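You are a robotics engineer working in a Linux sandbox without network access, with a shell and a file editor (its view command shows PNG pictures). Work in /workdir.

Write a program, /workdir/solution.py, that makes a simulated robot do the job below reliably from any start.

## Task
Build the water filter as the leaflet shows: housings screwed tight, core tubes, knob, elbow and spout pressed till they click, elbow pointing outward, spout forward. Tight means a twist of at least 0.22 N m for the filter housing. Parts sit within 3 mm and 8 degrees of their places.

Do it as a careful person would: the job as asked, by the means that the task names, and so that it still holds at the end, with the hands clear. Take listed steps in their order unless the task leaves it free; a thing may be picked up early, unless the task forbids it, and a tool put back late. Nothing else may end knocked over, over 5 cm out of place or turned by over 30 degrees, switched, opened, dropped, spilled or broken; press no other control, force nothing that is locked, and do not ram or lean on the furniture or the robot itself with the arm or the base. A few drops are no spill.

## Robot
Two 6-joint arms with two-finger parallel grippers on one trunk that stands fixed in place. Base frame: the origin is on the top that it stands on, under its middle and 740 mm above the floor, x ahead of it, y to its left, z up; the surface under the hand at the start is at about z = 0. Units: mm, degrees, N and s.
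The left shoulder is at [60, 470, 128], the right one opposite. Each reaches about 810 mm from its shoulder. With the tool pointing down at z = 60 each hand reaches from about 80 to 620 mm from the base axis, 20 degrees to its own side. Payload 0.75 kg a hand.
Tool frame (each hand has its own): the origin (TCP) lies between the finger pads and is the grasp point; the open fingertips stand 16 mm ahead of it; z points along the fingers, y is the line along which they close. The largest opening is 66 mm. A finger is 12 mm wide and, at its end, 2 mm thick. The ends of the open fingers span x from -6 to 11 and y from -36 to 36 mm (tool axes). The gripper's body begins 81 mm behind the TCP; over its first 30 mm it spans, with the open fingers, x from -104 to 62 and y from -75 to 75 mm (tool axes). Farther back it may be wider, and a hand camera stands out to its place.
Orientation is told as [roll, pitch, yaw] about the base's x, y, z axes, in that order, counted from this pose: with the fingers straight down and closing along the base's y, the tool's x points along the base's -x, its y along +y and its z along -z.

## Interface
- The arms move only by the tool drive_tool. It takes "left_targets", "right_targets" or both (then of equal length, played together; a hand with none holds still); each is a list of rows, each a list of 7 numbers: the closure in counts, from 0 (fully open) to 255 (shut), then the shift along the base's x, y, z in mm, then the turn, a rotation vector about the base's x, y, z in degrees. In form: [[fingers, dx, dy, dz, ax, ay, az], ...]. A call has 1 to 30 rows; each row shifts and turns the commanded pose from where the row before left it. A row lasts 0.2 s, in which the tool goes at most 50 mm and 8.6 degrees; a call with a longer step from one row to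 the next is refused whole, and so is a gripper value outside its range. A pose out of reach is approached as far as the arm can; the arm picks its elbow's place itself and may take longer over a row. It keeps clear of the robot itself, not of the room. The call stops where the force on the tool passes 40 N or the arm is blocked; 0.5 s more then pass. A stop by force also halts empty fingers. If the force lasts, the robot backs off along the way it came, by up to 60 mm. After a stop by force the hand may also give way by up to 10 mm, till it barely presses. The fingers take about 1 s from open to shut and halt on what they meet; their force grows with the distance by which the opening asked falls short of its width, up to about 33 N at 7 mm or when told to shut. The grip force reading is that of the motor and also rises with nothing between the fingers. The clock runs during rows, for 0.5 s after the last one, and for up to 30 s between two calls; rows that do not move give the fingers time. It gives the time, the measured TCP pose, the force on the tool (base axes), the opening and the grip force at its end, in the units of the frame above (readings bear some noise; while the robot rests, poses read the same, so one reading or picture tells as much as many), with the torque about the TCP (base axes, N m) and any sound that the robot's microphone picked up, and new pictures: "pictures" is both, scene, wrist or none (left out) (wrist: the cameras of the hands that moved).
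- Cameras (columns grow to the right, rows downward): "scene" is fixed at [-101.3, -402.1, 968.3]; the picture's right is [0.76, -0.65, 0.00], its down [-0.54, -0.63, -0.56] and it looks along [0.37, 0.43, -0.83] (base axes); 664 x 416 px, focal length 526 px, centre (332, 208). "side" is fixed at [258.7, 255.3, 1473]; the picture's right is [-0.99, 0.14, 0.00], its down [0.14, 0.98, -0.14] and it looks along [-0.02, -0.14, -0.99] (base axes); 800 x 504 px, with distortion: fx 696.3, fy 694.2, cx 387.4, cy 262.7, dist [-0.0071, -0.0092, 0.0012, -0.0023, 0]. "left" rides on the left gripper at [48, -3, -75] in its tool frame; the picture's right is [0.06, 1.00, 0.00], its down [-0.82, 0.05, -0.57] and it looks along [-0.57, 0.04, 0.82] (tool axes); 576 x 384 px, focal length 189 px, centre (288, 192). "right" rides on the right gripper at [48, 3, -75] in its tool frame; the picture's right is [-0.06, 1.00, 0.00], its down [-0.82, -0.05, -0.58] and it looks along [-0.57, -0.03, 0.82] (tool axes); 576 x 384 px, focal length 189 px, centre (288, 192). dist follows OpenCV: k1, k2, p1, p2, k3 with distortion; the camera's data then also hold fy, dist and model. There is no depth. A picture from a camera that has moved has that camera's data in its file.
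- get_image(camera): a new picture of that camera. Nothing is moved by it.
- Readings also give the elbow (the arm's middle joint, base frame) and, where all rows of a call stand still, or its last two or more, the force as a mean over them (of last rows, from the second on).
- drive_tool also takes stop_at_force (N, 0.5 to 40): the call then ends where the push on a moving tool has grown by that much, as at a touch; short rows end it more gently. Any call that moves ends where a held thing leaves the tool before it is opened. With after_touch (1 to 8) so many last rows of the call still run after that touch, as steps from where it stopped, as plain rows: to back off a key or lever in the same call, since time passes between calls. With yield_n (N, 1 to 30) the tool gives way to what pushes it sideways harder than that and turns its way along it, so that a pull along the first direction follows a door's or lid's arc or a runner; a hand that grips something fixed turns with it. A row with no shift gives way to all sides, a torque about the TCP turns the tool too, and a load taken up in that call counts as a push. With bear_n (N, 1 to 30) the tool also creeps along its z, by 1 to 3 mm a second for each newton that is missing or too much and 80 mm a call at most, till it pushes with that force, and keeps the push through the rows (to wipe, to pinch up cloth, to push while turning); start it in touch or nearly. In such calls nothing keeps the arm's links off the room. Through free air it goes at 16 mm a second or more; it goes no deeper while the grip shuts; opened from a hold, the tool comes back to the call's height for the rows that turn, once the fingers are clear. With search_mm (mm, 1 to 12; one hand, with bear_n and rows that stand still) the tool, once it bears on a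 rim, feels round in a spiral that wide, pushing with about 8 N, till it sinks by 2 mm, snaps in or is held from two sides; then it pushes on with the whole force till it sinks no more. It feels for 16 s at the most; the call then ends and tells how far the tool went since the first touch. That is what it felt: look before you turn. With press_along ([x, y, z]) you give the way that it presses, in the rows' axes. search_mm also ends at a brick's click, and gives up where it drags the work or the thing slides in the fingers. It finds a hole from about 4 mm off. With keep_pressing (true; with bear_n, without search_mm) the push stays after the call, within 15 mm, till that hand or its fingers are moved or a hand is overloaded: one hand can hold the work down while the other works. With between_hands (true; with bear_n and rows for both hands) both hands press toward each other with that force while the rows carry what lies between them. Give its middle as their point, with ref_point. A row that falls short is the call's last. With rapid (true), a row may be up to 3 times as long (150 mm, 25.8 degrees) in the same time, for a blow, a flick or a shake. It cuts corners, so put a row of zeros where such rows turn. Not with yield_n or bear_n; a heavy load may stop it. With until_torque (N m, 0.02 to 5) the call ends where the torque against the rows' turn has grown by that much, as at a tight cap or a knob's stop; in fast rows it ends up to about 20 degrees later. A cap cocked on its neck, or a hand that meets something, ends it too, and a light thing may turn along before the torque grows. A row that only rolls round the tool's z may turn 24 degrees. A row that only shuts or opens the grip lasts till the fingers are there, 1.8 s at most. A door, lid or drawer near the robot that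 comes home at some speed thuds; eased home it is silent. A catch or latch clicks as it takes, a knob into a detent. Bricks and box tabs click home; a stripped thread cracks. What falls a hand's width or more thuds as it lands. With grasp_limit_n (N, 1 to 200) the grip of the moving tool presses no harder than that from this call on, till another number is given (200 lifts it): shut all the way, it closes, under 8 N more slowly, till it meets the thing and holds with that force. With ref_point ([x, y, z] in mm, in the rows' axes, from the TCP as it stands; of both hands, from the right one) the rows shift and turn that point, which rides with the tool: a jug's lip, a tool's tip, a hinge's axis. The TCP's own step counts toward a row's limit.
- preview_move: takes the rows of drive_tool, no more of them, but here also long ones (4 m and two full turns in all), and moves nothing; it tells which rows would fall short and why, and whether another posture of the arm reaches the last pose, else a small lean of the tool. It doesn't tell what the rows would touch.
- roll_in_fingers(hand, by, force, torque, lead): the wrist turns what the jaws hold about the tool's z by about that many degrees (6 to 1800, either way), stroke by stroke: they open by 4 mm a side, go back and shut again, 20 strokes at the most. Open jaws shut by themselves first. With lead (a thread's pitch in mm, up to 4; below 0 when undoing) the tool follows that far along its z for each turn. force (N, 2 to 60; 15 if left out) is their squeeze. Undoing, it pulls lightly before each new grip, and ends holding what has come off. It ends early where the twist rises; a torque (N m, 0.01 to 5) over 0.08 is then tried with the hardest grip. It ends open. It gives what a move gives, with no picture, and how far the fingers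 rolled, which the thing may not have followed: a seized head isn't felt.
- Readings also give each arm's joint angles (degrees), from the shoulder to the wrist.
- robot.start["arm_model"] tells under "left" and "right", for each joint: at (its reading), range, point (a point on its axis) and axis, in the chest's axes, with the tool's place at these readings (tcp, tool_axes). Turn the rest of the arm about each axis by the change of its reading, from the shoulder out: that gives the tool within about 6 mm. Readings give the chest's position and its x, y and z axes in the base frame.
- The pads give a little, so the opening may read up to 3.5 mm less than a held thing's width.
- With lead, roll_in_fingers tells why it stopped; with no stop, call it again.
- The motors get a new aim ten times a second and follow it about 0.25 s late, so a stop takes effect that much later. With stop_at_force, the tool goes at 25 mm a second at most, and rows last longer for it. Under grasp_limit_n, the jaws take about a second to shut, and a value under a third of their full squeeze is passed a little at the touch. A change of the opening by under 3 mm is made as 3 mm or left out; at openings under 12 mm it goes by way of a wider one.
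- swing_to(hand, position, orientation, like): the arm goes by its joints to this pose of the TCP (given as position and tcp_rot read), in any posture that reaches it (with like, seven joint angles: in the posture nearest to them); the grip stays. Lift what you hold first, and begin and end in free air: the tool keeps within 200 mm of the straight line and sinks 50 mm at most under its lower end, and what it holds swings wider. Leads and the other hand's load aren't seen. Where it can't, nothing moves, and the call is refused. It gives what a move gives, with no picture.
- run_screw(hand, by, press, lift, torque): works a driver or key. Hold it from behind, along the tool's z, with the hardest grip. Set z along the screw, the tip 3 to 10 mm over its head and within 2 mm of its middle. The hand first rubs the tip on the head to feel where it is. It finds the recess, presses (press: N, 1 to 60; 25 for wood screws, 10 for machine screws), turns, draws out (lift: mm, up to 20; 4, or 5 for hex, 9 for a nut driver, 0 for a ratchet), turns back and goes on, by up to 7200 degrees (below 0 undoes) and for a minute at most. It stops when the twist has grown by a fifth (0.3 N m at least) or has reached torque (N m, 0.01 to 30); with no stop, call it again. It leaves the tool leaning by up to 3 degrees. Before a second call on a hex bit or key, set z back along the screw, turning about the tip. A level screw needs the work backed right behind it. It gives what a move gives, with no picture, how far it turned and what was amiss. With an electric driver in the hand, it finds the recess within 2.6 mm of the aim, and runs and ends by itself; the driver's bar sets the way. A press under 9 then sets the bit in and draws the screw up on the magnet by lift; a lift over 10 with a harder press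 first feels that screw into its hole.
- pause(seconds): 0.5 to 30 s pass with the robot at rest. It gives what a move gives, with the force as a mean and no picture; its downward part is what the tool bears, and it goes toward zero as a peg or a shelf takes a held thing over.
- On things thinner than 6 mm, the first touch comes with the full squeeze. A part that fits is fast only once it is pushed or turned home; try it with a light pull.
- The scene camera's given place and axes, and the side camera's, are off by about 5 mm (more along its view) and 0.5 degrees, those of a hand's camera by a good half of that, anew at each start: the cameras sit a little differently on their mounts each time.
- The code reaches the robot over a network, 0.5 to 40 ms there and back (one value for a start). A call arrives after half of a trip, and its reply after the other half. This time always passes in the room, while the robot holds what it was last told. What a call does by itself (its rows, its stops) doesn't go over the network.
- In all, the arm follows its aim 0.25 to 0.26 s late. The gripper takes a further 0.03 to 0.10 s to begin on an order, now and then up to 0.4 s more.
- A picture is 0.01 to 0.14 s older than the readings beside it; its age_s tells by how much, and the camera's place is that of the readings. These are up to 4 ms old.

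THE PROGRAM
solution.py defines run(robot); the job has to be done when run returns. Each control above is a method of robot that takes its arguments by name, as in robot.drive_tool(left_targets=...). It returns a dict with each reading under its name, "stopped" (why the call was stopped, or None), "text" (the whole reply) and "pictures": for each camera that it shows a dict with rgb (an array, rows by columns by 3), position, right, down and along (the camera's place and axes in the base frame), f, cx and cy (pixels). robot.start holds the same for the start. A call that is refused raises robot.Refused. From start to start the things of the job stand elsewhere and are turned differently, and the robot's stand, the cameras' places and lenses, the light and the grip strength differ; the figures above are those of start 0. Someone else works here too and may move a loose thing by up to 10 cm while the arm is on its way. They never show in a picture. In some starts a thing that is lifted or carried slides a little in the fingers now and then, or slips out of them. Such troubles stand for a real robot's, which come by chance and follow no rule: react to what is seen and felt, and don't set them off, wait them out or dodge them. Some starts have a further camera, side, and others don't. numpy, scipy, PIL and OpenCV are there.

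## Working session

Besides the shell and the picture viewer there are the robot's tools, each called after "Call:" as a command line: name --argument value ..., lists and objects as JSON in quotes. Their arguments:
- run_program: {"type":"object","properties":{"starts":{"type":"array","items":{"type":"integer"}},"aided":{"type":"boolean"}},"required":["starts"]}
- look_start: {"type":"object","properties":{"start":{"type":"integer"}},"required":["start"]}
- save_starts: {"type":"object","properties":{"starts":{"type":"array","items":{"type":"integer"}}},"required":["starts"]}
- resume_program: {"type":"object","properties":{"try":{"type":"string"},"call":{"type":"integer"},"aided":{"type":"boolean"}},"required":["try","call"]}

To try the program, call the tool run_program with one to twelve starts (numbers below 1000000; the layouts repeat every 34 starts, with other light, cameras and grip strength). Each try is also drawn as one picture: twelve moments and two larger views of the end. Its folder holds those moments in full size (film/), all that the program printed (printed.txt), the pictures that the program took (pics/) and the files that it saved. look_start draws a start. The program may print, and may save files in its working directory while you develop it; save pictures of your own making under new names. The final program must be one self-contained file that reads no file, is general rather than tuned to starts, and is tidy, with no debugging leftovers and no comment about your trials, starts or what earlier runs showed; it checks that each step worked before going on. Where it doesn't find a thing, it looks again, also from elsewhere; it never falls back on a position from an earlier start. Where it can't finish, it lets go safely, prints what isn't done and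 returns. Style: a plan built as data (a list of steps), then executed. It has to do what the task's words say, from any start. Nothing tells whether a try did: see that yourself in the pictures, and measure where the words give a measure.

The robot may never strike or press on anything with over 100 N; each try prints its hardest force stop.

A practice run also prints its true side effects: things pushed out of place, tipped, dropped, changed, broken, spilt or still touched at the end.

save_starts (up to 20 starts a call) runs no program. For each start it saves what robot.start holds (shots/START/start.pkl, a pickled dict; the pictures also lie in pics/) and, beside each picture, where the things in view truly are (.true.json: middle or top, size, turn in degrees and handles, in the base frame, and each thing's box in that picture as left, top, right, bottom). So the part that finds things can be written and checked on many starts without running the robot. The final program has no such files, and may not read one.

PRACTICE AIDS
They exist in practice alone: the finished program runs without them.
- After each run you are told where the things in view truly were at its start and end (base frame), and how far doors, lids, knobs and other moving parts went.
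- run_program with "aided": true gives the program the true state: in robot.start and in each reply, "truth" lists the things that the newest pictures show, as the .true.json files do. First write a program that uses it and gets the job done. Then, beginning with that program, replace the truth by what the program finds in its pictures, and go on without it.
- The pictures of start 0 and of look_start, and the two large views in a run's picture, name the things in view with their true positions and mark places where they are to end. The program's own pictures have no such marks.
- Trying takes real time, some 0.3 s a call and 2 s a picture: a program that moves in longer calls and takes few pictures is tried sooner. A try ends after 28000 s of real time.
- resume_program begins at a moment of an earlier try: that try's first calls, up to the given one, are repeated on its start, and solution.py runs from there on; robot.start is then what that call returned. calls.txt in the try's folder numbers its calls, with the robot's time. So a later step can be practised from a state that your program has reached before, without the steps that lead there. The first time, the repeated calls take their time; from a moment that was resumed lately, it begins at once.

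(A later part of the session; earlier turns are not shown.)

```bash
cd /workdir && cat src/plan.py src/sight.py
```

```text
# ---------------------------------------------------------------- choosing grasps and ways

TURNS = np.array([spun(a) for a in range(0, 360, 15)])
FAR = 25.0


def robot_fixtures(arms):
    """The parts of the robot that stand on the table: its mast and the arms' feet."""
    mast = [Tube(50, 0, 36, GREY), Tube(42, 36, 110, BLACK), rod((0, 0, 90), (-180, 0, 640), 26, BLACK)]
    feet = [Tube(108, 0, 16, BLACK), Tube(60, 16, 160, BLACK), Box((-200, -48, 0), (0, 48, 58), BLACK)]
    return [Body("mast", mast, np.eye(4))] + [Body("foot", feet, at(*arm.kin.shoulder[:2])) for arm in arms]


def clearances(bodies, poses, spheres):
    """For each pose of a set of spheres, their least distance (up to FAR) from the table and from each body."""
    points = spheres[:, :3] @ poses[:, :3, :3].transpose(0, 2, 1) + poses[:, None, :3, 3]
    flat, radii = points.reshape(-1, 3), np.tile(spheres[:, 3], len(poses))
    least = [np.minimum((points[..., 2] - spheres[:, 3]).min(1), FAR)]
    for body in bodies:
        away = flat - apply(body.T, body.centre)
        near = np.flatnonzero(np.einsum("ij,ij->i", away, away) < (body.reach + radii + FAR) ** 2)
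        if len(near):
            gaps = np.full(len(flat), FAR)
            gaps[near] = np.minimum(body.gap(flat[near], FAR + radii[near]) - radii[near], FAR)
            least.append(gaps.reshape(len(poses), -1).min(1))
    return np.array(least).T


def self_clearance(arm, poses, q):
    """How far the hand stays from its own forearm and upper arm."""
    spheres = hand_spheres(FULL_OPENING)[-20:-3]
    points = spheres[:, :3] @ poses[:, :3, :3].transpose(0, 2, 1) + poses[:, None, :3, 3]
    yaw, lean = np.radians(q[:, 0]), np.radians(q[:, 1] + arm.kin.crank)
    elbow = arm.kin.shoulder + arm.kin.upper * np.c_[np.sin(lean) * np.cos(yaw), np.sin(lean) * np.sin(yaw), np.cos(lean)]
    wrist = poses[:, :3, 3] - poses[:, :3, 2] * arm.kin.hand
    least = np.full(len(poses), np.inf)
    for a, b in ((elbow, 0.2 * elbow + 0.8 * wrist), (arm.kin.shoulder + 0 * elbow, elbow)):
        along, to = (b - a)[:, None], points - a[:, None]
        share = np.clip(np.sum(to * along, -1) / np.sum(along * along, -1), 0, 1)
        least = np.minimum(least, (np.linalg.norm(to - share[..., None] * along, axis=-1) - spheres[:, 3] - 30).min(1))
    return least


class Grasps:
    """All ways to hold a kind of part: tool poses in its frame, by class (grip and tilt) and by turn about its axis."""

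    def __init__(self, kind):
        self.classes = [(grip, tilt) for grip in kind.grips for tilt in grip.tilts]
        self.tools = np.array([TURNS @ hand_pose((0, grip.aside, grip.height), 0, tilt) @ at(-PAD_X, 0, grip.depth - FINGERTIP)
                               for grip, tilt in self.classes])
        itself = Body(kind.name, kind.solids, at(0, 0, 1000))
        self.cost = np.full(self.tools.shape[:2], np.inf)
        for row, (grip, _) in enumerate(self.classes):
            self.cost[row, clearances([itself], itself.T @ self.tools[row], hand_spheres(grip.width + 2)).min(1) > 0.3] = grip.cost


def approach_opening(grip):
    return min(grip.width + 16, FULL_OPENING)


def release_opening(grip):
    return min(grip.width + 10, FULL_OPENING)


def pose_costs(arm, tools, opening, rise, bodies):
    """What it costs an arm to stand at each tool pose and that much above it; infinite where it can't."""
    raised = at(0, 0, rise) @ tools
    q, above = arm.kin.inverse(tools), arm.kin.inverse(raised)
    tilt = np.degrees(np.arccos(np.clip(-tools[:, 2, 2], -1, 1)))
    good = np.flatnonzero(arm.allows(q) & arm.allows(above) & (tilt < 96) & (np.abs(tools[:, 2, 1]) < 0.13))
    cost = np.full(len(tools), np.inf)
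    if len(good):
        q, above, tilt = q[good], above[good], tilt[good]
        gaps = clearances(bodies, tools[good], hand_spheres(opening))
        own = np.minimum(self_clearance(arm, tools[good], q), self_clearance(arm, raised[good], above))
        price = (tilt / 35) ** 2 + np.sum(2 * np.clip(1 - gaps[:, 1:] / 10, 0, 1) ** 2, axis=1)
        price += (np.maximum(45 - above[:, 2], 0) / 16) ** 2 + (np.maximum(30 - q[:, 4], 0) / 12) ** 2
        price += (np.maximum(tools[good, 2, :3] @ arm.mount[:3, 2] + 0.55, 0) / 0.4) ** 2
        price += (q[:, 3] / 70) ** 2 + 0.3 * (q[:, 5] / 120) ** 2 + 2 * np.clip(1 - own / 20, 0, 1) ** 2
        cost[good] = np.where((gaps.min(1) > 0.8) & (own > 3), price, np.inf)
    return cost


def grasp_costs(arm, kind, T, opening, rise, bodies):
    """The cost of each of a kind's grasps, with the part at T."""
    grasps, costs = kind.grasps, np.full(kind.grasps.cost.shape, np.inf)
    for grip in kind.grips:
        rows = [k for k, (other, _) in enumerate(grasps.classes) if other is grip]
        usable = np.isfinite(grasps.cost[rows])
        some = np.full(usable.shape, np.inf)
        some[usable] = pose_costs(arm, T @ grasps.tools[rows][usable], opening(grip), rise, bodies)
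        costs[rows] = some
    return costs


def best_transfer(kind, take, leave, any_turn):
    """Cost, class and turn of the cheapest grasp that serves both for taking a part and for leaving it."""
    total = take + kind.grasps.cost + (leave.min(1, keepdims=True) if any_turn else leave)
    index = np.unravel_index(total.argmin(), total.shape)
    return total[index], index


def part_spheres(part):
    """Spheres that cover a part, in its own frame."""
    spheres = []
    for solid in part.solids:
        size = min(solid.radius, 9.0)
        for z in np.linspace(solid.z0, solid.z1, int((solid.z1 - solid.z0) / 14) + 2):
            ring = TURNS[::3, :3, 0] * (solid.radius - 0.5 * size) + z * EZ if solid.radius > 9 else [z * EZ]
            spheres += [(*p, 0.7 * size) for p in apply(solid.frame, ring)]
    return np.array(spheres)


def lifted(arm, q, level):
    """The joint pose with the tool raised to a level, and drawn in if the arm is too short for that."""
    T = arm.kin.forward(q)
    T[2, 3] = max(T[2, 3], level)
    inward = -turn(EZ, q[0]) @ EX
    for shift in sorted(range(-200, 300, 10), key=abs):
        up = arm.kin.inverse(at(*(inward * shift)) @ T)
        if arm.allows(up):
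            return up
    return q


def between(arm, a, b, step=38.0):
    """Joint poses from a to b, at most a row apart."""
    shares = np.linspace(0, 1, 9)
    poses = [arm.kin.forward(a + (b - a) * s) for s in shares]
    steps = np.array([difference(B, A) for A, B in zip(poses, poses[1:])])
    count = int(8 * max(np.linalg.norm(steps[:, :3], axis=1).max() / step, np.linalg.norm(steps[:, 3:], axis=1).max() / 7.6)) + 1
    return [a + (b - a) * k / count for k in range(1, count + 1)]


def route(arm, goal, bodies, margin=20.0):
    """A way to a tool pose: up as far as is needed, across, and down."""
    start, end = arm.q, arm.kin.inverse(goal)
    spheres = hand_spheres(max(arm.width, FULL_OPENING * (1 - arm.closure / 255)))
    if arm.part:
        held = part_spheres(arm.part)
        spheres = np.vstack([spheres, np.c_[apply(arm.carried, held[:, :3]), held[:, 3]]])
    if np.linalg.norm(goal[:2, 3] - arm.T[:2, 3]) > 120:
        bodies = bodies + [Body("loose things", [Box((-900, -900, 0), (900, 900, 60), GREY)], np.eye(4))]
    options = []
    for level in np.arange(min(arm.T[2, 3], goal[2, 3]), 420, 20):
        a, b = lifted(arm, start, level), lifted(arm, end, level)
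        across = np.array([a] + between(arm, a, b, 18))
        poses = np.array([arm.kin.forward(q) for q in across])
        gap = min(clearances(bodies, poses, spheres).min(), self_clearance(arm, poses, across).min() + margin)
        options.append((min(gap, margin) - 1e-3 * level, a, b))
        if gap >= margin:
            break
    gap, a, b = max(options, key=lambda option: option[0])
    if gap < 15: trace("route", round(gap, 1), len(options))  # dbg
    legs = [(start, a, 30), (a, b, 38), (b, end, 25)]
    return [q for p, r, step in legs if np.abs(p - r).max() > 1e-6 for q in between(arm, p, r, step)] or [end]


def backed_off(tool, part, clear):
    """A tool pose drawn back and up until its fingers are clear of a part by so much."""
    poses = np.array([at(*unit(EZ - tool[:3, 2]) * way) @ tool for way in range(6, 160, 2)])
    return poses[np.argmax(clearances([part], poses, hand_spheres(0)).min(1) >= clear)]


# ---------------------------------------------------------------- the cameras

FINGER_OUTLINE = np.array([(21.1, 29.8, -48), (8.3, 0.5, 16.8), (-1.4, 0, 15.3), (-27.2, 7.1, -56)])


def finger_outline(width, side):
    """Corners of one finger's silhouette, in the tool frame."""
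    return (FINGER_OUTLINE + (0, width / 2, 0)) * (1, side, 1)


def table_colour(views):
    """The usual colour of the work top in some views of one camera."""
    x, y = np.meshgrid(np.arange(60, 480, 12.0), np.arange(-400, 400, 12.0))
    points, samples = np.c_[x.ravel(), y.ravel(), 0 * x.ravel()], []
    for view in views:
        pixels = view.project(points)
        samples.append(view.colours(pixels[view.sees(pixels)]) * view.white)
    samples = np.vstack(samples)
    plain = (samples.min(1) > 0.6 * samples.max(1)) & (samples.mean(1) > 40)
    return np.percentile(samples[plain], 45, axis=0) if plain.sum() > 20 else views[0].white


def hide_fingers(view, tool, width):
    for side in (1, -1):
        corners = view.project(apply(tool, finger_outline(width, side)))
        border = view.middle[0] + 400 * side
        polygon = np.vstack([(border, corners[0, 1] - 25), corners, (corners[3, 0], 500), (border, 500)]).astype(np.int32)
        cv2.fillPoly(view.usable, [polygon], 0)
        cv2.polylines(view.usable, [polygon], True, 0, 5)


def hide_bodies(view, bodies):
    h, w = view.usable.shape
    u, v = np.meshgrid(np.arange(4, w, 8.0), np.arange(4, h, 8.0))
    covered = (cast(bodies, view.eye, view.rays(np.c_[u.ravel(), v.ravel()]))[2] >= 0).reshape(u.shape).astype(np.uint8)
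    view.usable[cv2.resize(cv2.dilate(covered, np.ones((3, 3))), (w, h), interpolation=cv2.INTER_NEAREST) > 0] = 0


def fit_mount(views, mount, width):
    """A hand camera's true pose in its tool frame, from the outline of the fingers. Returns it and how sure it is."""
    view = copy.copy(views[0])
    view.image, view.T = np.median([v.image for v in views], axis=0), mount
    points, ways = [], []
    for side in (1, -1):
        corners = finger_outline(width, side)
        for a, b, shares in zip(corners, corners[1:], ((0.15, 0.93, 16), (0.25, 0.75, 4), (0.06, 0.9, 16))):
            points.append(a + np.linspace(*shares)[:, None] * (b - a))
            ways += [side * unit(b - a)] * shares[2]
    points, x = np.vstack(points), np.zeros(6)
    for reach in (16, 10, 5, 3, 2):
        view.T = nudged(mount, x)
        pixels = view.project(points)
        along = view.project(points + 0.2 * np.array(ways)) - pixels
        normal = np.c_[-along[:, 1], along[:, 0]] / np.linalg.norm(along, axis=1, keepdims=True)
        shifts = np.arange(-reach, reach + 0.1, 0.5)
        grey = {d: view.colours(pixels + (shifts[:, None, None] + d) * normal).mean(-1) for d in (-2, -1, 1, 2)}
        shift, height = peaks((grey[1] - grey[-1]) * (grey[-2] < 0.45 * grey[2]), shifts)
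        found = pixels + shift[:, None] * normal
        x, information = solve(lambda y: np.sum((view.pixels(apply(inv(nudged(mount, y)), points)) - found) * normal, axis=1),
                               2.0 * (height > 0.12), x, (3, 3, 3, 0.3, 0.3, 0.3), 0.3 * reach)
    trace("mount", x, np.mean(height > 0.12))  # dbg
    return nudged(mount, x)


def locate(view, body, others, reach):
    """A body's pose as one hand camera sees it, when the camera's aim may be off by reach pixels."""
    coarse = view.blurred(1.2)
    edges, shifts = Edges(coarse, body, others, 5, stride=2), np.arange(-reach, reach + 1, 3) / view.f
    turns = Rotation.from_rotvec([(a, b, roll) for a in shifts for b in shifts for roll in np.radians((-6, -3, 0, 3, 6))]).as_matrix()
    poses = view.T @ np.array([pose(R) for R in turns]) @ inv(view.T) @ body.T
    best = body.moved(poses[edges.support(poses).argmax()])
    return fit([view], best, others, (20, 20, 20, 8, 8, 8), widths=(6, 4, 3, 2, 1.5, 1.5))


def calibrate(arms, base, sightings):
    """Fit the joints' offsets and the base's place to sightings of it: (arm, joint readings, base's pose in the camera)."""
    def place(x):
        return nudged(base.T, np.array([x[0], x[1], 0, 0, 0, x[2]]))

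    def misses(x):
        offsets = dict(zip(arms, x[3:].reshape(-1, 6)))
        return np.concatenate([difference(arm.kin.forward(q + offsets[arm]) @ arm.mount @ seen, place(x), (0, 0, BASE_TOP))
                               / (1, 1, 1, 0.35, 0.35, 0.3) for arm, q, seen in sightings])

    x = np.r_[0, 0, 0, np.concatenate([arm.offset for arm in arms])]
    for scale in (30, 8, 3, 3):
        x, _ = solve(misses, 1.0, x, [12, 12, 3] + [2, 0.8, 0.8, 4, 2.5, 4] * len(arms), scale)
    for arm, offset in zip(arms, x[3:].reshape(-1, 6)):
        arm.offset = offset
    trace("calibrated", len(sightings), x, misses(x).reshape(-1, 6).std(0))  # dbg
    return place(x)
```

```bash
cd /workdir && cat src/find.py src/place.py
```

```text
# ---------------------------------------------------------------- finding things

TABLE_AREA = ((-30.0, -470.0), (720.0, 660.0))
ALL_TURNS, HEIGHTS = range(0, 360, 12), (6.0, 16.0, 29.0, 48.0, 70.0, 116.0)


def tinged(colours):
    """Colours with their hue stressed over their brightness."""
    return 2.2 * colours - 1.2 * colours.mean(-1, keepdims=True)


class Overhead:
    """Plan views of an area, made from several views; at each height the things that end there show sharply."""

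    def __init__(self, views, area=TABLE_AREA, step=2.5):
        self.views, self.step, self.layers, self.known = views, step, {}, []
        self.x, self.y = np.meshgrid(*(np.arange(a, b, step) for a, b in zip(*area)), indexing="ij")

    def layer(self, z):
        """Colour and smoothness of the plane at a height, and where it is seen at all."""
        if z not in self.layers:
            points = np.stack([self.x, self.y, z + 0 * self.x], -1).astype(np.float32)
            values, coarseness = [], []
            for view in self.views:
                local = (points - view.eye.astype(np.float32)) @ view.T[:3, :3].astype(np.float32)
                pixels = view.pixels(local)
                grain = np.einsum("ijk,ijk->ij", local, local) / view.f / max(view.eye[2] - z, 1)
                values.append(cv2.remap(view.textured(), pixels.astype(np.float32), None, cv2.INTER_LINEAR))
                coarseness.append(np.where(view.sees(pixels) & (local[..., 2] > 20) & (grain < 6), grain, np.inf))
            best = np.argsort(coarseness, axis=0)[:5]
            seen = np.isfinite(np.take_along_axis(np.array(coarseness), best, 0))
            ranked = np.sort(np.where(seen[..., None], np.take_along_axis(np.array(values), best[..., None], 0), np.inf), axis=0)
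            count = seen.sum(0)[None, ..., None]
            middle = (np.take_along_axis(ranked, np.maximum(count - 1, 0) // 2, 0) + np.take_along_axis(ranked, count // 2, 0))[0] / 2
            self.layers[z] = np.where(count[0] > 0, middle, 1).astype(np.float32), count[0, ..., 0] > 0
        return self.layers[z]

    def under(self, body, margin):
        """Where a body stands, or within a margin of it."""
        covered = np.zeros(self.x.shape, np.uint8)
        for solid in body.solids:
            corners = apply(body.T @ solid.frame, solid.outline(np.zeros(3), 6.0)[0])
            if corners[:, 2].min() < 60:
                cells = np.rint((corners[:, :2] - (self.x[0, 0], self.y[0, 0])) / self.step).astype(np.int32)
                cv2.fillConvexPoly(covered, cv2.convexHull(cells[:, ::-1].copy()), 1)
        size = 2 * int(margin / self.step) + 1
        return cv2.dilate(covered, cv2.getStructuringElement(cv2.MORPH_ELLIPSE, (size, size))) > 0

    def explain(self, bodies):
        """From now on, take what looks like these bodies in their places for bare table."""
        self.known += [(self.under(body, 6), body.name) for body in bodies]

    def surroundings(self):
        """All wide areas that look unlike the table and are not yet explained."""
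        colours = self.unexplained(HEIGHTS[0])[..., :3]
        grey = np.maximum(colours.mean(-1), 0.05)
        odd = ((grey < 0.62) | (np.ptp(colours, axis=-1) > 0.22 * grey)).astype(np.uint8)
        disc = cv2.getStructuringElement(cv2.MORPH_ELLIPSE, (int(75 / self.step) | 1,) * 2)
        return cv2.morphologyEx(cv2.blur(255 * odd, (int(30 / self.step),) * 2) // 150, cv2.MORPH_OPEN, disc)

    def explain_surroundings(self):
        """From now on, pass over the surroundings."""
        disc = cv2.getStructuringElement(cv2.MORPH_ELLIPSE, (int(36 / self.step) | 1,) * 2)
        self.known.append((cv2.dilate(self.surroundings(), disc) > 0, "surroundings"))

    def unexplained(self, z):
        image = self.layer(z)[0].copy()
        hue = image[..., :3] / np.maximum(image[..., :3].mean(-1, keepdims=True), 0.05)
        for covered, name in self.known:
            if name == "rack":
                covered = covered & (np.linalg.norm(hue - np.divide(WOOD, np.mean(WOOD)), axis=-1) < 0.27)
            elif name == "base":
                covered = covered & (np.ptp(hue, axis=-1) < 0.6)
            image[covered] = 1
        return image


class Surroundings:
    """What lies round the work, such as trays and bins: a low obstacle of unknown shape."""

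    def __init__(self, overhead):
        self.corner, self.step = np.array([overhead.x[0, 0], overhead.y[0, 0]]), overhead.step
        self.distance = cv2.distanceTransform(1 - overhead.surroundings(), cv2.DIST_L2, 3) * overhead.step

    def gap(self, points, height=45.0):
        cells = np.clip(np.rint((points[:, :2] - self.corner) / self.step).astype(int), 0, np.array(self.distance.shape) - 1)
        return np.hypot(self.distance[cells[:, 0], cells[:, 1]], np.maximum(points[:, 2] - height, 0))


def overlap(part, other):
    """Whether two parts would take up much the same room."""
    return np.mean(other.gap(apply(part.T, part_spheres(part)[:, :3])) < 1.5) > 0.2 or (
        part.kind is other.kind and np.linalg.norm(apply(part.T, part.centre) - apply(other.T, other.centre)) < 0.6 * part.reach)


def stencil(body, step):
    """A body's plan view with a margin of table: colours, weights, and the usual height of what shows."""
    half = int((np.hypot(*apply(body.T, body.centre)[:2]) + body.reach + 12) / step)
    x, y = np.meshgrid(*[(np.arange(-2 * half - 1, 2 * half + 1) + 0.5) * step / 2] * 2, indexing="ij")
    rays = np.c_[x.ravel(), y.ravel(), np.full(x.size, -5000.0)]
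    depth, colours, who = cast([body], np.array([0, 0, 5000.0]), rays / np.linalg.norm(rays, axis=1, keepdims=True))
    size = (2 * half + 1,) * 2
    covered = (who == 0).reshape(x.shape).astype(np.float32)
    shade = 1 - 0.5 * (1 - covered) * cv2.GaussianBlur(covered, (0, 0), 10 / step)
    colours = cv2.GaussianBlur(colours.reshape(*x.shape, 3).astype(np.float32) * shade[..., None], (0, 0), 3 / step)
    inside = cv2.resize(covered, size, interpolation=cv2.INTER_AREA)
    weights = cv2.dilate(inside, cv2.getStructuringElement(cv2.MORPH_ELLIPSE, (11, 11) if is_shiny(body.solids[0]) else (7, 7)))
    return cv2.resize(colours, size, interpolation=cv2.INTER_AREA), weights / weights.sum(), np.percentile(5000 - depth[who == 0], 60)


def candidates(overhead, body, turns, count):
    """The likeliest poses of a body that rests on a top as its own pose says, each with its likeness."""
    colours, weights, height = stencil(body, overhead.step)
    half, image = len(weights) // 2, overhead.unexplained(min(HEIGHTS, key=lambda z: abs(z - height)))
    if is_shiny(body.solids[0]):
        image, colours = image[..., 3:], np.maximum(4 * cv2.GaussianBlur(colours, (0, 0), 1.4)[..., :1] - 3, 0.7)
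    else:
        image, colours = tinged(image[..., :3]), tinged(colours)
    usual = np.tensordot(weights, colours, 2)
    energy = np.sum(weights[..., None] * (colours - usual) ** 2)
    powers = np.dstack([image, np.sum(image ** 2, axis=-1)])
    best, yaws = np.full(overhead.x.shape, -np.inf), np.zeros(overhead.x.shape)
    for yaw in turns:
        turning = cv2.getRotationMatrix2D((half, half), yaw, 1)
        pattern = cv2.warpAffine(np.dstack([weights[..., None] * (colours - usual), weights]), turning, weights.shape)
        means = cv2.filter2D(powers, -1, pattern[..., -1] / pattern[..., -1].sum())
        shared = sum(cv2.filter2D(image[..., c], -1, pattern[..., c]) for c in range(len(usual)))
        scatter = means[..., -1] + np.sum(0.3 * (means[..., :-1] - usual) ** 2 - means[..., :-1] ** 2, axis=-1)
        likeness = 2 * shared / (energy + scatter)
        yaws[likeness > best], best = yaw, np.maximum(best, likeness)
    found = []
    for _ in range(count):
        k = np.unravel_index(best.argmax(), best.shape)
        found.append((best[k], at(overhead.x[k], overhead.y[k]) @ spun(yaws[k]) @ body.T))
        best[np.hypot(overhead.x - overhead.x[k], overhead.y - overhead.y[k]) < max(0.5 * body.reach, 12)] = -np.inf
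    return found


def sweep(views, body, others, poses):
    """Of many poses near the body's own, the one whose edges the views bear out best."""
    sets = [Edges(view.blurred(1.2), body, others, 4, stride=1.5) for view in views]
    support = [sum(len(edges) * edges.support(some) for edges in sets) for some in np.array_split(poses, len(poses) // 1000 + 1)]
    return poses[np.concatenate(support).argmax()]


def spread(T, xs, ys, yaws=(0,)):
    """A pose shifted over a grid, and turned about its own upright."""
    turned = [pose(turn(EZ, yaw) @ T[:3, :3], T[:3, 3]) for yaw in yaws]
    shifts = np.zeros((len(xs) * len(ys), 1, 4, 4))
    shifts[:, 0, :2, 3] = list(itertools.product(xs, ys))
    return (shifts + turned).reshape(-1, 4, 4)


def nearest_views(views, body, count):
    """The views that show a body largest."""
    middle, ranked = apply(body.T, body.centre), []
    around = middle + 0.6 * body.reach * np.vstack([np.zeros(3), np.eye(3), -np.eye(3)])
    for view in views:
        share = np.mean(view.sees(view.project(around)))
        if share > 0.5 and (middle - view.eye) @ view.T[:3, 2] > 20:
            ranked.append((np.linalg.norm(middle - view.eye) / view.f / share ** 2, len(ranked), view))
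    return [view for _, _, view in sorted(ranked)[:count]]


def hue_miss(views, body, others):
    """How far the hue that the views show on a body is from its own."""
    misses = []
    for view in views:
        middle = apply(body.T, body.centre)
        steps = np.linspace(-1, 1, 15) * view.f * body.reach / np.linalg.norm(middle - view.eye)
        pixels = view.project(middle) + np.array(list(itertools.product(steps, steps)))
        pixels = pixels[view.sees(pixels)]
        _, expected, who = cast([body, *others], view.eye, view.rays(pixels))
        seen, expected = view.colours(pixels[who == 0]) + 0.15, expected[who == 0] + 0.15
        misses += list(np.linalg.norm(seen / seen.mean(1, keepdims=True) - expected / expected.mean(1, keepdims=True), axis=1))
    return np.median(misses) if misses else 1.0


def examine(views, body, others, prior=(4, 4, 0.7, 0.3, 0.3, 6), widths=(4, 2.5, 2)):
    """Fit a guessed pose to the views that show it best. Returns how well they bear it out (0 to 1), and the pose."""
    views = nearest_views(views, body, 4)
    T, agreed, count = fit(views, body, others, prior, widths=widths, slack=1.3)
    return agreed / (count + 12) * np.clip(2 - hue_miss(views, body.moved(T), others) / 0.25, 0, 1), T


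# ---------------------------------------------------------------- the work place

BASE_LOOKS = [(0, 40, 210, 0), (50, 90, 180, 15), (90, 10, 210, -10), (0, -20, 230, -15),
              (-50, 100, 180, 20), (-90, 10, 210, -10), (0, 160, 180, 30)]
TABLE_LOOKS = [((300, 430), -80, 0, 240, -8), ((400, 290), -50, 20, 230, 0), ((130, 220), 0, 0, 230, -8), ((420, 130), 30, 20, 230, 0)]
SEARCH_ORDER = ("ring", "tube", "housing", "green cartridge", "black cartridge", "white cartridge",
                "disc", "valve", "strainer", "knob", "elbow", "spout")
NEAR_LOOKS = [(0, 50, 190, 0), (70, 70, 170, 5), (-70, 70, 170, 5), (0, -40, 200, -15), (0, 140, 160, 15)]
OUTER_LOOK = ((300, 600), 60, 20, 230, 0)


class Failure(Exception):
    """A step did not work out."""


class Workplace:
    """What is known of the table and of the cameras that look at it."""

    def __init__(self, robot):
        self.robot = robot
        self.arms = [Arm(robot, hand) for hand in HANDS]
        self.fixtures = robot_fixtures(self.arms)
        self.base, self.rack = Body("base", base_solids()), Body("rack", rack_solids())
        self.leaflet = Body("leaflet", leaflet_solids())
        self.parts, self.surroundings = [], None
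        self.white, self.chance = {}, np.random.default_rng(0)

    def things(self, without=()):
        """All that stands on the table."""
        known = [self.base, self.rack, self.leaflet, *self.parts]
        held = [arm.part for arm in self.arms]
        return [body for body in known if body.T is not None and body not in without and body not in held]

    def obstacles(self, arm, without=()):
        return self.things(without) + self.fixtures + [other.body() for other in self.arms if other is not arm]

    def parking(self, arm):
        return hand_pose((290, arm.kin.shoulder[1] + 30 * arm.side, 290))

    def park(self, arms):
        for arm in arms:
            if np.linalg.norm(arm.T[:3, 3] - self.parking(arm)[:3, 3]) > 40:
                arm.follow(route(arm, self.parking(arm), self.obstacles(arm)))

    def go(self, arm, goal, picture=False):
        """Move an arm through free air, with the other one out of its way."""
        self.park([other for other in self.arms if other is not arm])
        arm.follow(route(arm, goal, self.obstacles(arm)), picture)

    def view(self, camera, reply):
        """A picture with its true camera pose, in which the robot is blanked out."""
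        arm = next((arm for arm in self.arms if arm.hand == camera), None)
        view = View(reply["pictures"][camera], arm and arm.T @ arm.mount, self.white.get(camera, (100, 100, 100)))
        hide_bodies(view, self.fixtures + [other.body() for other in self.arms if other is not arm])
        if arm:
            hide_fingers(view, arm.T, arm.width)
            view.arm, view.readings = arm, arm.q - arm.offset
        return view

    def look_at(self, arm, point, bearing, back, height, tilt):
        """A hand camera's view of a point, from a bearing that is counted from the way the arm reaches there."""
        shoulder = arm.kin.shoulder[:2]
        facing = (turn(EZ, heading(point - shoulder) + bearing * arm.side) @ EX)[:2]
        place = np.clip(point - back * facing, (120, -600), (450, 600))
        for radius in sorted(range(200, 520, 20), key=lambda r: abs(r - np.linalg.norm(place - shoulder))):
            p = shoulder + radius * unit(place - shoulder)
            goal = hand_pose((*p, height), heading(place + 120 * facing - p), tilt)
            q = arm.kin.inverse(goal)
            if (arm.allows(q) and q[2] > 35 and self_clearance(arm, goal[None], q[None])[0] > 15
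                    and clearances(self.fixtures, goal[None], hand_spheres(FULL_OPENING)).min() > 20):
                self.go(arm, goal, picture=True)
                return [self.view(arm.hand, arm.reply)]
        return []

    def fixed_views(self):
        views = []
        for camera in ("scene", "side"):
            if camera in self.robot.start["pictures"]:
                view = self.view(camera, self.robot.get_image(camera=camera))
                view.balance(table_colour([view]))
                views.append(view)
        return views

    def survey(self):
        for arm in self.arms:
            arm.swing(self.parking(arm))
        fixed = self.fixed_views()
        likeness, self.base.T = candidates(Overhead(fixed, step=5), self.base.moved(np.eye(4)), range(0, 360, 5), 1)[0]
        trace("base", likeness, self.base.T[:3, 3], heading(self.base.T[:3, 0]))  # dbg
        views, of_base = list(fixed), []
        for arm in self.arms:
            own = []
            for point, *look in [OUTER_LOOK] * int(arm.side > 0) + TABLE_LOOKS:
                own += self.look_at(arm, np.array(point) * (1, arm.side), *look)
            for look in BASE_LOOKS:
                of_base += self.look_at(arm, self.base.T[:2, 3], *look)
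            own += [view for view in of_base if view.arm is arm]
            self.white[arm.hand] = table_colour(own)
            for view in own:
                view.balance(self.white[arm.hand])
            arm.mount = fit_mount(own, arm.mount, arm.width)
            views += own
        sightings = []
        for view in of_base:
            arm = view.arm
            view.T = arm.kin.forward(view.readings + arm.offset) @ arm.mount
            T, agreed, count = locate(view, self.base, [], 30 if sum(s[0] is arm for s in sightings) < 3 else 12)
            trace("sighting", arm.hand, int(agreed), count, difference(T, self.base.T))  # dbg
            if count > 100 and agreed > 0.62 * count:
                sightings.append((arm, view.readings, inv(view.T) @ T))
                self.base.T = calibrate(self.arms, self.base, sightings)
        for view in views[len(fixed):]:
            view.T = view.arm.kin.forward(view.readings + view.arm.offset) @ view.arm.mount
        for view in fixed:
            T = fit([view], self.base, [], (5, 5, 8, 0.5, 0.5, 0.5), widths=(7, 5, 3, 2, 1.5),
                    place=lambda x: view.T @ inv(nudged(view.T, x)) @ self.base.T)[0]
            view.T = self.base.T @ inv(T) @ view.T
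        return views

    def find_furniture(self, views):
        """Find the rack and the leaflet."""
        overhead = Overhead(views, step=5)
        overhead.explain([self.base])
        guesses = candidates(overhead, self.rack.moved(np.eye(4)), range(0, 180, 5), 2)
        tried = [examine(views, self.rack.moved(T @ spun(half)), [self.base], (8, 8, 0.5, 0.2, 0.2, 3), (7, 4, 2.5, 2))
                 for _, T in guesses for half in (0, 180)]
        score, self.rack.T = max(tried, key=lambda found: found[0])
        guess = self.leaflet.moved(at(545, 80))
        poses = spread(guess.T, range(-90, 91, 6), range(-300, 301, 8), range(-10, 11, 5))
        guess.T = sweep(views[:2] + nearest_views(views[2:], guess, 3), guess, [], poses)
        self.leaflet.T = examine(views, guess, [], (8, 8, 0.5, 0.2, 0.5, 3))[1]
        trace("rack", score, self.rack.T[:3, 3], heading(self.rack.T[:3, 0]), "leaflet", self.leaflet.T[:3, 3])  # dbg

    def level(self, point):
        """Height of the top that lies under a point."""
        for body, top in ((self.base, BASE_TOP), (self.rack, RACK_TOP)):
            if body.solids[0].gap(apply(inv(body.T), [(point[0], point[1], top - 3)]))[0] < 0:
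                return top
        return 0.0

    def racked(self, kind):
        """Where the rack holds parts of a kind."""
        if kind.name == "spout":
            return [self.rack.T @ at(*RACK_PEG, RACK_TOP) @ spun(yaw) for yaw in range(0, 360, 20)]
        return [self.rack.T @ at(*place) for place in {"ring": RACK_RINGS, "tube": RACK_TUBES}.get(kind.name, [])]

    def resting(self, overhead, kind, rest, count):
        """Where parts of a kind seem to rest in some way, each with its likeness."""
        turns = [0] if kind.round and abs(rest[2, 2]) > 0.9 else ALL_TURNS
        part = Part(kind, rest)
        return [(likeness, at(0, 0, self.level(apply(T, part.centre))) @ T)
                for likeness, T in candidates(overhead, part, turns, count) if likeness > 0.25]

    def weigh(self, views, kind, likeness, guess):
        """How well some views bear out a guessed part, and its refined pose."""
        if is_shiny(kind.solids[0]):
            score, T = examine(views, Part(kind, guess), self.things(), (6, 6, 4, 5, 5, 8))
            return score + 0.8 * np.clip(likeness - 0.55, -0.1, 0.15), T
        tried = [examine(views, Part(kind, guess), self.things())]
        if not kind.round and 0.18 < tried[0][0] < 0.6:
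            tried += [examine(views, Part(kind, guess @ spun(yaw)), self.things()) for yaw in range(30, 360, 30)]
        return max(tried, key=lambda option: option[0])

    def discover(self, overhead, kind, wanted, least=0.38):
        """Add up to so many parts of a kind, from those that the views show and that are not yet known."""
        tried, found = [], []
        for rest in [None] + kind.rests:
            guesses = [(0.55, T) for T in self.racked(kind)] if rest is None else self.resting(overhead, kind, rest, wanted + 8)
            for likeness, guess in guesses:
                if sum(score > 0.62 for score, _ in found) < wanted:
                    tried.append(self.weigh(overhead.views, kind, likeness, guess))
                    found = []
                    for score, T in sorted(tried, key=lambda option: -option[0]):
                        part = Part(kind, T)
                        rivals = [other for other in self.parts if other in self.things()] + [other for _, other in found]
                        if score > least and not any(overlap(part, rival) for rival in rivals):
                            found.append((score, part))
            if sum(score > (0.62 if rest is not None else 0.45) for score, _ in found) >= wanted:
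                break
        trace("discover", kind.name, [(round(float(a), 2), *apply(p.T, p.centre).round().astype(int).tolist()) for a, p in found[:5]], np.sort([a for a, _ in tried])[::-1][:8])  # dbg
        parts = [part for _, part in found[:wanted]]
        self.parts += parts
        overhead.explain(parts)
        return parts

    def find_parts(self, views, needed):
        overhead = Overhead(views)
        overhead.explain(self.things() + self.fixtures)
        self.surroundings = Surroundings(overhead)
        overhead.explain_surroundings()
        for name in SEARCH_ORDER:
            if name in needed:
                self.discover(overhead, KINDS[name], needed.count(name))

    def search_near(self, kind, point):
        """Look for a part within about a hand's length of a point."""
        views = []
        for arm in sorted(self.arms, key=lambda arm: abs(np.linalg.norm(point[:2] - arm.kin.shoulder[:2]) - 330))[:1]:
            for look in NEAR_LOOKS:
                views += self.look_at(arm, point[:2], *look)
                if len(views) > 1:
                    overhead = Overhead(views, (point[:2] - 200, point[:2] + 200))
                    overhead.explain(self.things() + self.fixtures)
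                    if self.discover(overhead, kind, 1, 0.55 if len(views) < 4 else 0.42):
                        return True
        return False

    def search_table(self, kind):
        """Look for a part all over the table."""
        views = []
        for arm in self.arms:
            for point, *look in [OUTER_LOOK] * int(arm.side > 0) + TABLE_LOOKS:
                views += self.look_at(arm, np.array(point) * (1, arm.side) + self.chance.uniform(-40, 40, 2), *look)
            views += self.look_at(arm, self.base.T[:2, 3], *BASE_LOOKS[0])
        self.park(self.arms)
        overhead = Overhead(self.fixed_views() + views)
        overhead.explain(self.things() + self.fixtures)
        overhead.explain_surroundings()
        guesses = self.discover(overhead, kind, 3, 0.2)
        self.parts = [part for part in self.parts if part not in guesses]
        return any(self.search_near(kind, apply(guess.T, guess.centre)) for guess in guesses)
```

```bash
cd /workdir && cat src/job.py src/steps.py src/dev.py build.py x3.py
```

```text
# ---------------------------------------------------------------- handling the parts

TAKE_RISE = 45.0


@dataclass
class Step:
    """One part to fit. Heights are those of its lower end: where it first engages, where it is let go, where it ends."""
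    what: str
    kind: str
    place: tuple
    rim: float
    release: float
    seat: float
    fasten: str = "lay"
    pointing: float = None

    def pose(self, height):
        return at(*self.place, height) @ spun(self.pointing or 0.0)


@dataclass
class Transfer:
    """A way to take a part, and where to stand it up first if it can't go straight to its place."""
    cost: float
    arm: Arm = None
    part: Part = None
    grasp: tuple = None
    stopover: np.ndarray = None


class Job(Workplace):
    def __init__(self, robot):
        super().__init__(robot)
        for kind in KINDS.values():
            kind.grasps = Grasps(kind)

    def loose(self, name):
        return [part for part in self.parts if part.name == name and part.seat is None]

    def free_spots(self, part, count):
        """Some places with room to stand a part up, from near where it lies."""
        points = np.array([(x, y, 8.0) for x in range(150, 481, 15) for y in range(-285, 481, 15)])
        room = np.min([body.gap(points, 90) for body in self.things([part]) + self.fixtures], axis=0) - part.solids[0].radius
        middle = (2 * apply(part.T, part.centre) + self.base.T[:3, 3]) / 3
        worth = np.where(room > 18, np.minimum(room, 60) - 0.15 * np.linalg.norm(points - middle, axis=1), -np.inf)
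        spots = []
        while len(spots) < count and np.isfinite(worth.max()):
            spots.append(at(*points[worth.argmax(), :2]))
            worth[np.linalg.norm(points - points[worth.argmax()], axis=1) < 55] = -np.inf
        return spots

    def by_stopover(self, part, take, leave):
        """Ways to stand a part up on the table, from where it can be taken anew."""
        kind, others, options = part.kind, self.things([part]) + self.fixtures, []
        for spot in self.free_spots(part, 10):
            there = {arm: grasp_costs(arm, kind, at(0, 0, 1) @ spot, approach_opening, TAKE_RISE, others) for arm in self.arms}
            for arm in self.arms:
                cost, (row, column) = best_transfer(kind, take[arm], there[arm], True)
                for turns in () if np.isinf(cost) else (0,) if kind.round else np.argsort(there[arm][row])[:6] - column:
                    onward = min(best_transfer(kind, np.roll(there[other], -turns, 1), leave[other], kind.round)[0] for other in self.arms)
                    extra = 0 if kind.round else there[arm][row, (column + turns) % len(TURNS)] - there[arm][row].min()
                    options.append(Transfer(cost + extra + onward + 1, arm, part, (row, column), spot @ TURNS[turns]))
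        return options

    def choose(self, step):
        """The easiest way to get a part of the step's kind to its place."""
        kind, options = KINDS[step.kind], [Transfer(np.inf)]
        target, rise = self.base.T @ step.pose(step.release), step.rim - step.release + 12
        leave = {arm: grasp_costs(arm, kind, target, release_opening, rise, self.things() + self.fixtures) for arm in self.arms}
        takes = {part: {arm: grasp_costs(arm, kind, part.T, approach_opening, TAKE_RISE, self.things([part]) + self.fixtures)
                        for arm in self.arms} for part in self.loose(step.kind)}
        for part, take in takes.items():
            for arm in self.arms:
                cost, grasp = best_transfer(kind, take[arm], leave[arm], kind.round)
                options.append(Transfer(cost + 10 * (part.T[2, 2] < 0.9), arm, part, grasp))
        if min(option.cost for option in options) > 5:
            for part, take in takes.items():
                options += self.by_stopover(part, take, leave)
        best = min(options, key=lambda option: option.cost)
        if not np.isfinite(best.cost):
            raise Failure(f"no way to bring the {step.kind} to its place")
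        trace("choose", step.what, best.arm.hand, best.cost, kind.grasps.classes[best.grasp[0]][1], int(best.grasp[1]), best.part.T[:3, 3], None if best.stopover is None else best.stopover[:2, 3])  # dbg
        return best

    def confirm(self, view, part, reach):
        """Refine a loose part's pose in a close view; false if it is not there."""
        others, shifts = self.things([part]), np.linspace(-reach, reach, 2 * int(reach / 1.3) + 1)
        yaws = (0,) if part.kind.round and part.T[2, 2] > 0.9 else (-8, -4, 0, 4, 8)
        guess = part.moved(sweep([view], part, others, spread(part.T, shifts, shifts, yaws)))
        score, T = examine([view], guess, others, (3, 3, 0.7, 0.3, 0.3, 5), (4, 2.5, 1.5, 1.5))
        trace("confirm", part.name, score, difference(T, part.T, part.centre))  # dbg
        if score > 0.4:
            part.T = T
        return score > 0.4

    def take(self, transfer):
        arm, part, kind = transfer.arm, transfer.part, transfer.part.kind
        grip, tool = kind.grasps.classes[transfer.grasp[0]][0], kind.grasps.tools[transfer.grasp]
        overlap = top_of(part) - apply(part.T @ tool, (PAD_X, 0, FINGERTIP))[2]
        arm.open_to(approach_opening(grip))
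        self.go(arm, at(0, 0, max(TAKE_RISE, overlap + 18)) @ part.T @ tool, picture=True)
        if not self.confirm(self.view(arm.hand, arm.reply), part, 16):
            raise Failure(f"the {part.name} is not where it was")
        above = at(0, 0, overlap + 5) @ part.T @ tool
        arm.follow(arm.line(above) + arm.line(part.T @ tool, 10, above), picture=True)
        self.confirm(self.view(arm.hand, arm.reply), part, 4)
        arm.settle(part.T @ tool, across=1.3, height=1.2, lean=1.5, tries=3)
        arm.fingers(grip.shut)
        trace("gripped", arm.width, arm.reply[arm.hand + "_gripper_force"], difference(part.T @ tool, arm.T))  # dbg
        arm.part, arm.grip, arm.carried = part, grip, inv(arm.T) @ part.T
        arm.pinch = apply(tool, (PAD_X, 0, FINGERTIP - grip.depth))
        arm.carried[1, 3] -= apply(arm.carried, arm.pinch)[1]
        arm.follow(arm.line(at(0, 0, 35) @ arm.T, 10), picture=True, free=False)
        self.see_held(arm, self.view(arm.hand, arm.reply))

    def see_held(self, arm, view):
        """Measure how a part sits in the fingers."""
        part, pivot = arm.part, arm.pinch
        prior = np.array([2.5, 0.7, 1.0, 3.0 if arm.grip.aside else 0.7, 3.0, 0.5 if part.kind.round and not arm.grip.aside else 4.0])
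        T, agreed, count = fit([view], part.moved(arm.T @ arm.carried), self.things(), prior, widths=(7, 4, 2.5, 1.5, 1.5),
                               place=lambda x: arm.T @ nudged(arm.carried, x, pivot))
        trace("held", part.name, arm.width, int(agreed), count, difference(inv(arm.T) @ T, arm.carried, pivot))  # dbg
        arm.carried = inv(arm.T) @ T

    def see_base(self, arm, view):
        """The base's pose as an arm's camera shows it from where that arm is."""
        held = [arm.part.moved(arm.T @ arm.carried)] if arm.part else []
        others, guess = self.things([self.base]) + held, self.base
        for wide in (False, True):
            if wide:
                shifts = np.arange(-20, 21, 2.0)
                guess = guess.moved(sweep([view], guess, others, spread(guess.T, shifts, shifts, np.arange(-8, 8.1, 1.0))))
            T, agreed, count = fit([view], guess, others, (4, 4, 2, 0.5, 0.5, 1.5), widths=(7, 4, 2.5, 1.5, 1.5))
            trace("base", int(agreed), count, difference(T, self.base.T))  # dbg
            if agreed > 0.55 * count:
                break
        else:
            return self.base.T
        self.base.T = at(*T[:2, 3]) @ spun(heading(T[:3, 0]))
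        for part in self.parts:
            if part.seat is not None:
                part.T = self.base.T @ part.seat
        return T

    def best_turn(self, arm, target, rise):
        """The turn about its own axis with which a held part is most easily left at a pose."""
        turns = TURNS if arm.part.kind.round else TURNS[:1]
        costs = pose_costs(arm, target @ turns @ inv(arm.carried), release_opening(arm.grip), rise, self.things() + self.fixtures)
        trace("turn", costs.argmin(), costs.min())  # dbg
        if not np.isfinite(costs.min()):
            raise Failure(f"the {arm.part.name} sits badly in the fingers")
        return turns[costs.argmin()]

    def bring(self, arm, step):
        """Carry the held part to just above its place. Returns the tool pose that has it at a given height."""
        turning = self.best_turn(arm, self.base.T @ step.pose(step.release + 1), step.rim - step.release + 12)
        base = self.base.T

        def tool(height):
            return base @ step.pose(height) @ turning @ inv(arm.carried)

        self.go(arm, tool(step.rim + 12), picture=True)
        view = self.view(arm.hand, arm.reply)
        self.see_held(arm, view)
        base = self.see_base(arm, view)
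        arm.follow(arm.line(tool(step.rim + 3.5), 4))
        arm.settle(tool(step.rim + 3), arm.carried[:3, 3], across=0.8, tries=3)
        return tool

    def stand_up(self, arm, spot):
        """Stand the held part on the table."""
        part, spot = arm.part, spot @ self.best_turn(arm, at(0, 0, 2) @ spot, TAKE_RISE)
        self.go(arm, at(0, 0, 20) @ spot @ inv(arm.carried), picture=True)
        self.see_held(arm, self.view(arm.hand, arm.reply))
        arm.follow(arm.line(at(0, 0, -4) @ spot @ inv(arm.carried), 4), free=False)
        trace("stood", difference(arm.T @ arm.carried, spot))  # dbg
        T = arm.T @ arm.carried
        self.let_go(arm)
        part.T = at(*T[:2, 3]) @ spun(heading(T[:3, 0]))
        self.confirm(self.view(arm.hand, arm.reply), part, 8)

    def let_go(self, arm, relax=True):
        if relax:
            arm.relax()
        part, part.T = arm.part, arm.T @ arm.carried
        arm.fingers(release_opening(arm.grip))
        arm.part = None
        overlap = top_of(part) - apply(arm.T, (PAD_X, 0, FINGERTIP))[2]
        arm.follow(arm.line(at(0, 0, max(35, overlap + 15)) @ arm.T, 12), picture=True, free=relax)


# ---------------------------------------------------------------- the plan

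CARTRIDGES = {"sediment": "white cartridge", "carbon": "black cartridge", "mineral": "green cartridge"}

PLAN = [
    *[Step(f"{name} seal ring", "ring", boss, BOSS_TOP, 31, BASE_TOP) for name, boss in BOSSES.items()],
    *[Step(f"{name} core tube", "tube", boss, BOSS_TOP, BASE_TOP, BASE_TOP, "click") for name, boss in BOSSES.items()],
    *[Step(f"{name} cartridge", CARTRIDGES[name], boss, TUBE_TOP, BOSS_TOP, BOSS_TOP) for name, boss in BOSSES.items()],
    *[Step(f"{name} top disc", "disc", boss, TUBE_TOP, 115, 115) for name, boss in BOSSES.items()],
    *[Step(f"{name} housing", "housing", boss, TUBE_TOP, 40, 34, "screw") for name, boss in BOSSES.items()],
    Step("inlet strainer", "strainer", INLET, PORT_TOP, 50, 41),
    Step("check valve", "valve", OUTLET, PORT_TOP, 50, 41),
    Step("knob", "knob", PIN, PIN_TOP, 31, 31, "click"),
    Step("elbow", "elbow", INLET, PORT_TOP, 47, 47, "click", 180.0),
    Step("spout", "spout", OUTLET, PORT_TOP, 47, 47, "click", -90.0),
]


import pickle, time, traceback
np.set_printoptions(precision=2, suppress=True, linewidth=220)
_T = {'lines': [], 'n': 0, 't0': time.time(), 'echo': False, 'cpu': time.process_time()}
def trace(*a):
    s = f"[{_T['n']}] " + ' '.join(f'{x:.2f}' if isinstance(x, (float, np.floating)) else str(x) for x in a)
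    _T['lines'].append(s)
    if _T['echo']: print(s)
class Rec:
    def __init__(s, robot):
        s.robot = robot; s.start = robot.start; s.Refused = robot.Refused; s.log = [('start', {}, s.strip(robot.start), time.time())]
    def strip(s, r):
        r = dict(r)
        if r.get('pictures'): r['pictures'] = {c: {k: v for k, v in p.items() if k != 'rgb'} for c, p in r['pictures'].items()}
        return r
    def __getattr__(s, n):
        f = getattr(s.robot, n)
        def g(**k):
            _T['n'] += 1
            try: r = f(**k)
            except s.Refused as e:
                s.log.append((n, k, {'refused': str(e)}, time.time())); raise
            s.log.append((n, k, s.strip(r), time.time())); return r
        return g
    def save(s):
        pickle.dump(s.log, open('log.pkl', 'wb')); open('trace.txt', 'w').write('\n'.join(_T['lines']) + '\n')
_plain_run = globals().get('run')
def main(robot): _plain_run(robot)
def run(robot):
    rec = Rec(robot)
    try: main(rec)
    except Exception: print(traceback.format_exc()[-900:]); trace(traceback.format_exc())
    finally:
        print('calls', _T['n'], 'real', int(time.time() - _T['t0']), 'cpu', int(time.process_time() - _T['cpu'])); rec.save()
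"""python build.py [extra modules] : dev build;  python build.py final : tidy build"""
import sys,os,re
CORE=[m for m in 'head kin shapes parts view arm plan sight find place job steps'.split() if os.path.exists(f'src/{m}.py')]
def source(extra=(),final=False):
    mods=CORE+([] if final else ['dev'])+list(extra)
    txt=''.join(open(m if m.endswith('.py') else f'src/{m}.py').read() for m in mods)
    if final: txt=''.join(l for l in txt.splitlines(True) if not l.rstrip().endswith('# dbg'))
    return txt
if __name__=='__main__':
    final=sys.argv[1:]==['final']
    txt=source([] if final else sys.argv[1:],final); compile(txt,'solution.py','exec')
    open('solution.py','w').write(txt); print(len(txt.splitlines()),'lines')
def err(arm,tool): return difference(arm.T,tool(0),arm.carried[:3,3])
def force(arm): return arm.reply[arm.hand+'_contact_force']
def fetch(job,step):
    for k in range(3):
        tr=job.choose(step);job.take(tr)
        if tr.stopover is None: return tr.arm
        job.stand_up(tr.arm,tr.stopover)
    raise Failure('no progress')
def after(job,arm,part,step,z):
    part.seat=step.pose(step.seat)
    v=job.view(arm.hand,arm.reply);B=job.see_base(arm,v);sc,T=examine([v],part.moved(B@step.pose(z)),job.things([part]),(2,2,4,2,2,5),(7,4,2.5,1.5))
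    trace('placed',step.what,sc,difference(inv(B)@T,step.pose(0)));print(_T['lines'][-1]);part.T=job.base.T@part.seat
def screw(job,step,part):
    G=np.array([job.base.T@step.pose(151)@t@pose(TOOL_DOWN) for t in TURNS])
    cost,k,arm=min([(c,k,arm) for arm in job.arms for k,c in enumerate(pose_costs(arm,G,66,25,job.things([part])+job.fixtures)+(arm.kin.inverse(G)[:,5]/60)**2)],key=lambda o:o[0])
    trace('screw with',arm.hand,cost);arm.open_to(66)
    job.go(arm,at(0,0,35)@G[k],picture=True);v=job.view(arm.hand,arm.reply);B=job.see_base(arm,v)
    sc,T=examine([v],part.moved(B@step.pose(40)),job.things([part]),(2,2,4,2,2,5),(7,4,2.5,1.5));trace('housing',sc,difference(inv(B)@T,step.pose(0)))
    goal=B@step.pose(149)@TURNS[k]@pose(TOOL_DOWN);arm.follow(arm.line(goal,8));arm.settle(goal,across=0.8,tries=3)
    for i,(by,tq) in enumerate([(180,.35),(360,.35),(360,.35),(720,.35)]):
        z=arm.T;arm.note(job.robot.roll_in_fingers(hand=arm.hand,by=by,force=20,torque=tq,lead=3))
        arm.aim=nudged(arm.aim,difference(arm.T,z));trace('rolled',by,difference(arm.T,goal),arm.width,arm.reply['stopped'],{k:v for k,v in arm.reply.items() if not k.startswith(('left','right','chest','text','pict'))},arm.reply[arm.hand+'_wrist_torque'])
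        arm.note(job.robot.get_image(camera=arm.hand)) if 0 else None
        p=job.robot.get_image(camera=arm.hand);v=job.view(arm.hand,p);B=job.see_base(arm,v)
        sc,T=examine([v],part.moved(B@step.pose(37)),job.things([part]),(2,2,4,2,2,5),(7,4,2.5,1.5));trace('housing',sc,difference(inv(B)@T,step.pose(0)))
    arm.open_to(66);arm.shift((0,0,0));arm.shift((0,0,45),4,picture=True);after(job,arm,part,step,34);arm.resume()
def main(robot):
    job=Job(robot); V=job.survey(); job.find_furniture(V); job.find_parts(V,[s.kind for s in PLAN])
    variant=VARIANTS[round(robot.start['left_position'][0],1)]
    todo=[PLAN[i] for i in ((0,1,2,3,4,6,9,12) if variant<10 else (12,15,16,17,18,19))]
    for n,step in enumerate(todo):
      try:
        kind=KINDS[step.kind]
        if step.kind=='ring':
            m=(n+variant)%3
            kind.grips=[[Grip(2.5,58,6,STEEP[:5],shut=56.5)],[Grip(2.5,58,6,STEEP[:5],shut=54)],[Grip(2.5,6,3,STEEP[:3],aside=26.4)]][m];kind.grasps=Grasps(kind)
            step.release=36 if m<2 else 47
            if m==2: kind.grasps.cost[:]=0
            trace('RING MODE',m)
        arm=fetch(job,step);part=arm.part;tool=job.bring(arm,step);tip=arm.carried[:3,3]
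        if step.kind=='ring':
            arm.follow(arm.line(tool(step.rim-3.5),3),picture=True,free=False);trace('enter',err(arm,tool),arm.width)
            job.let_go(arm);after(job,arm,part,step,29);continue
        if variant%2 and step.kind!='housing': arm.shift((1.8,1.8,0));trace('offset',err(arm,tool))
        if step.kind=='housing':
            arm.follow(arm.line(tool(48),10),picture=True,free=False);trace('down',err(arm,tool));arm.settle(tool(47.5),tip,across=.8,tries=2)
        t=arm.reply['t'];arm.bear(22 if step.fasten=='click' else 8,search_mm=4);trace('searched',err(arm,tool),force(arm),arm.reply['t']-t,arm.reply['stopped'])
        if step.kind.endswith('cartridge'):
            arm.bear(5,rows=15);trace('borne',err(arm,tool),force(arm))
        arm.play([],True,still=1);trace('rest',err(arm,tool),force(arm));job.see_held(arm,job.view(arm.hand,arm.reply));z=err(arm,tool)[2]
        job.let_go(arm,False);after(job,arm,part,step,z);trace('aim-lag',arm.kin.inverse(arm.aim)+arm.offset-arm.q);arm.resume()
        if step.kind=='housing': screw(job,step,part)
      except (Failure,Interrupted) as e:
        print(step.what,'FAIL',e);trace('FAIL',e)
        for a in job.arms:
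            if a.part: a.fingers(66);job.parts.remove(a.part);a.part=None;a.shift((0,0,60),4);a.resume()
VARIANTS={323.1: 0, 354.2: 1, 270.5: 12, 360.7: 2, 332.2: 10, 310.6: 11}
```

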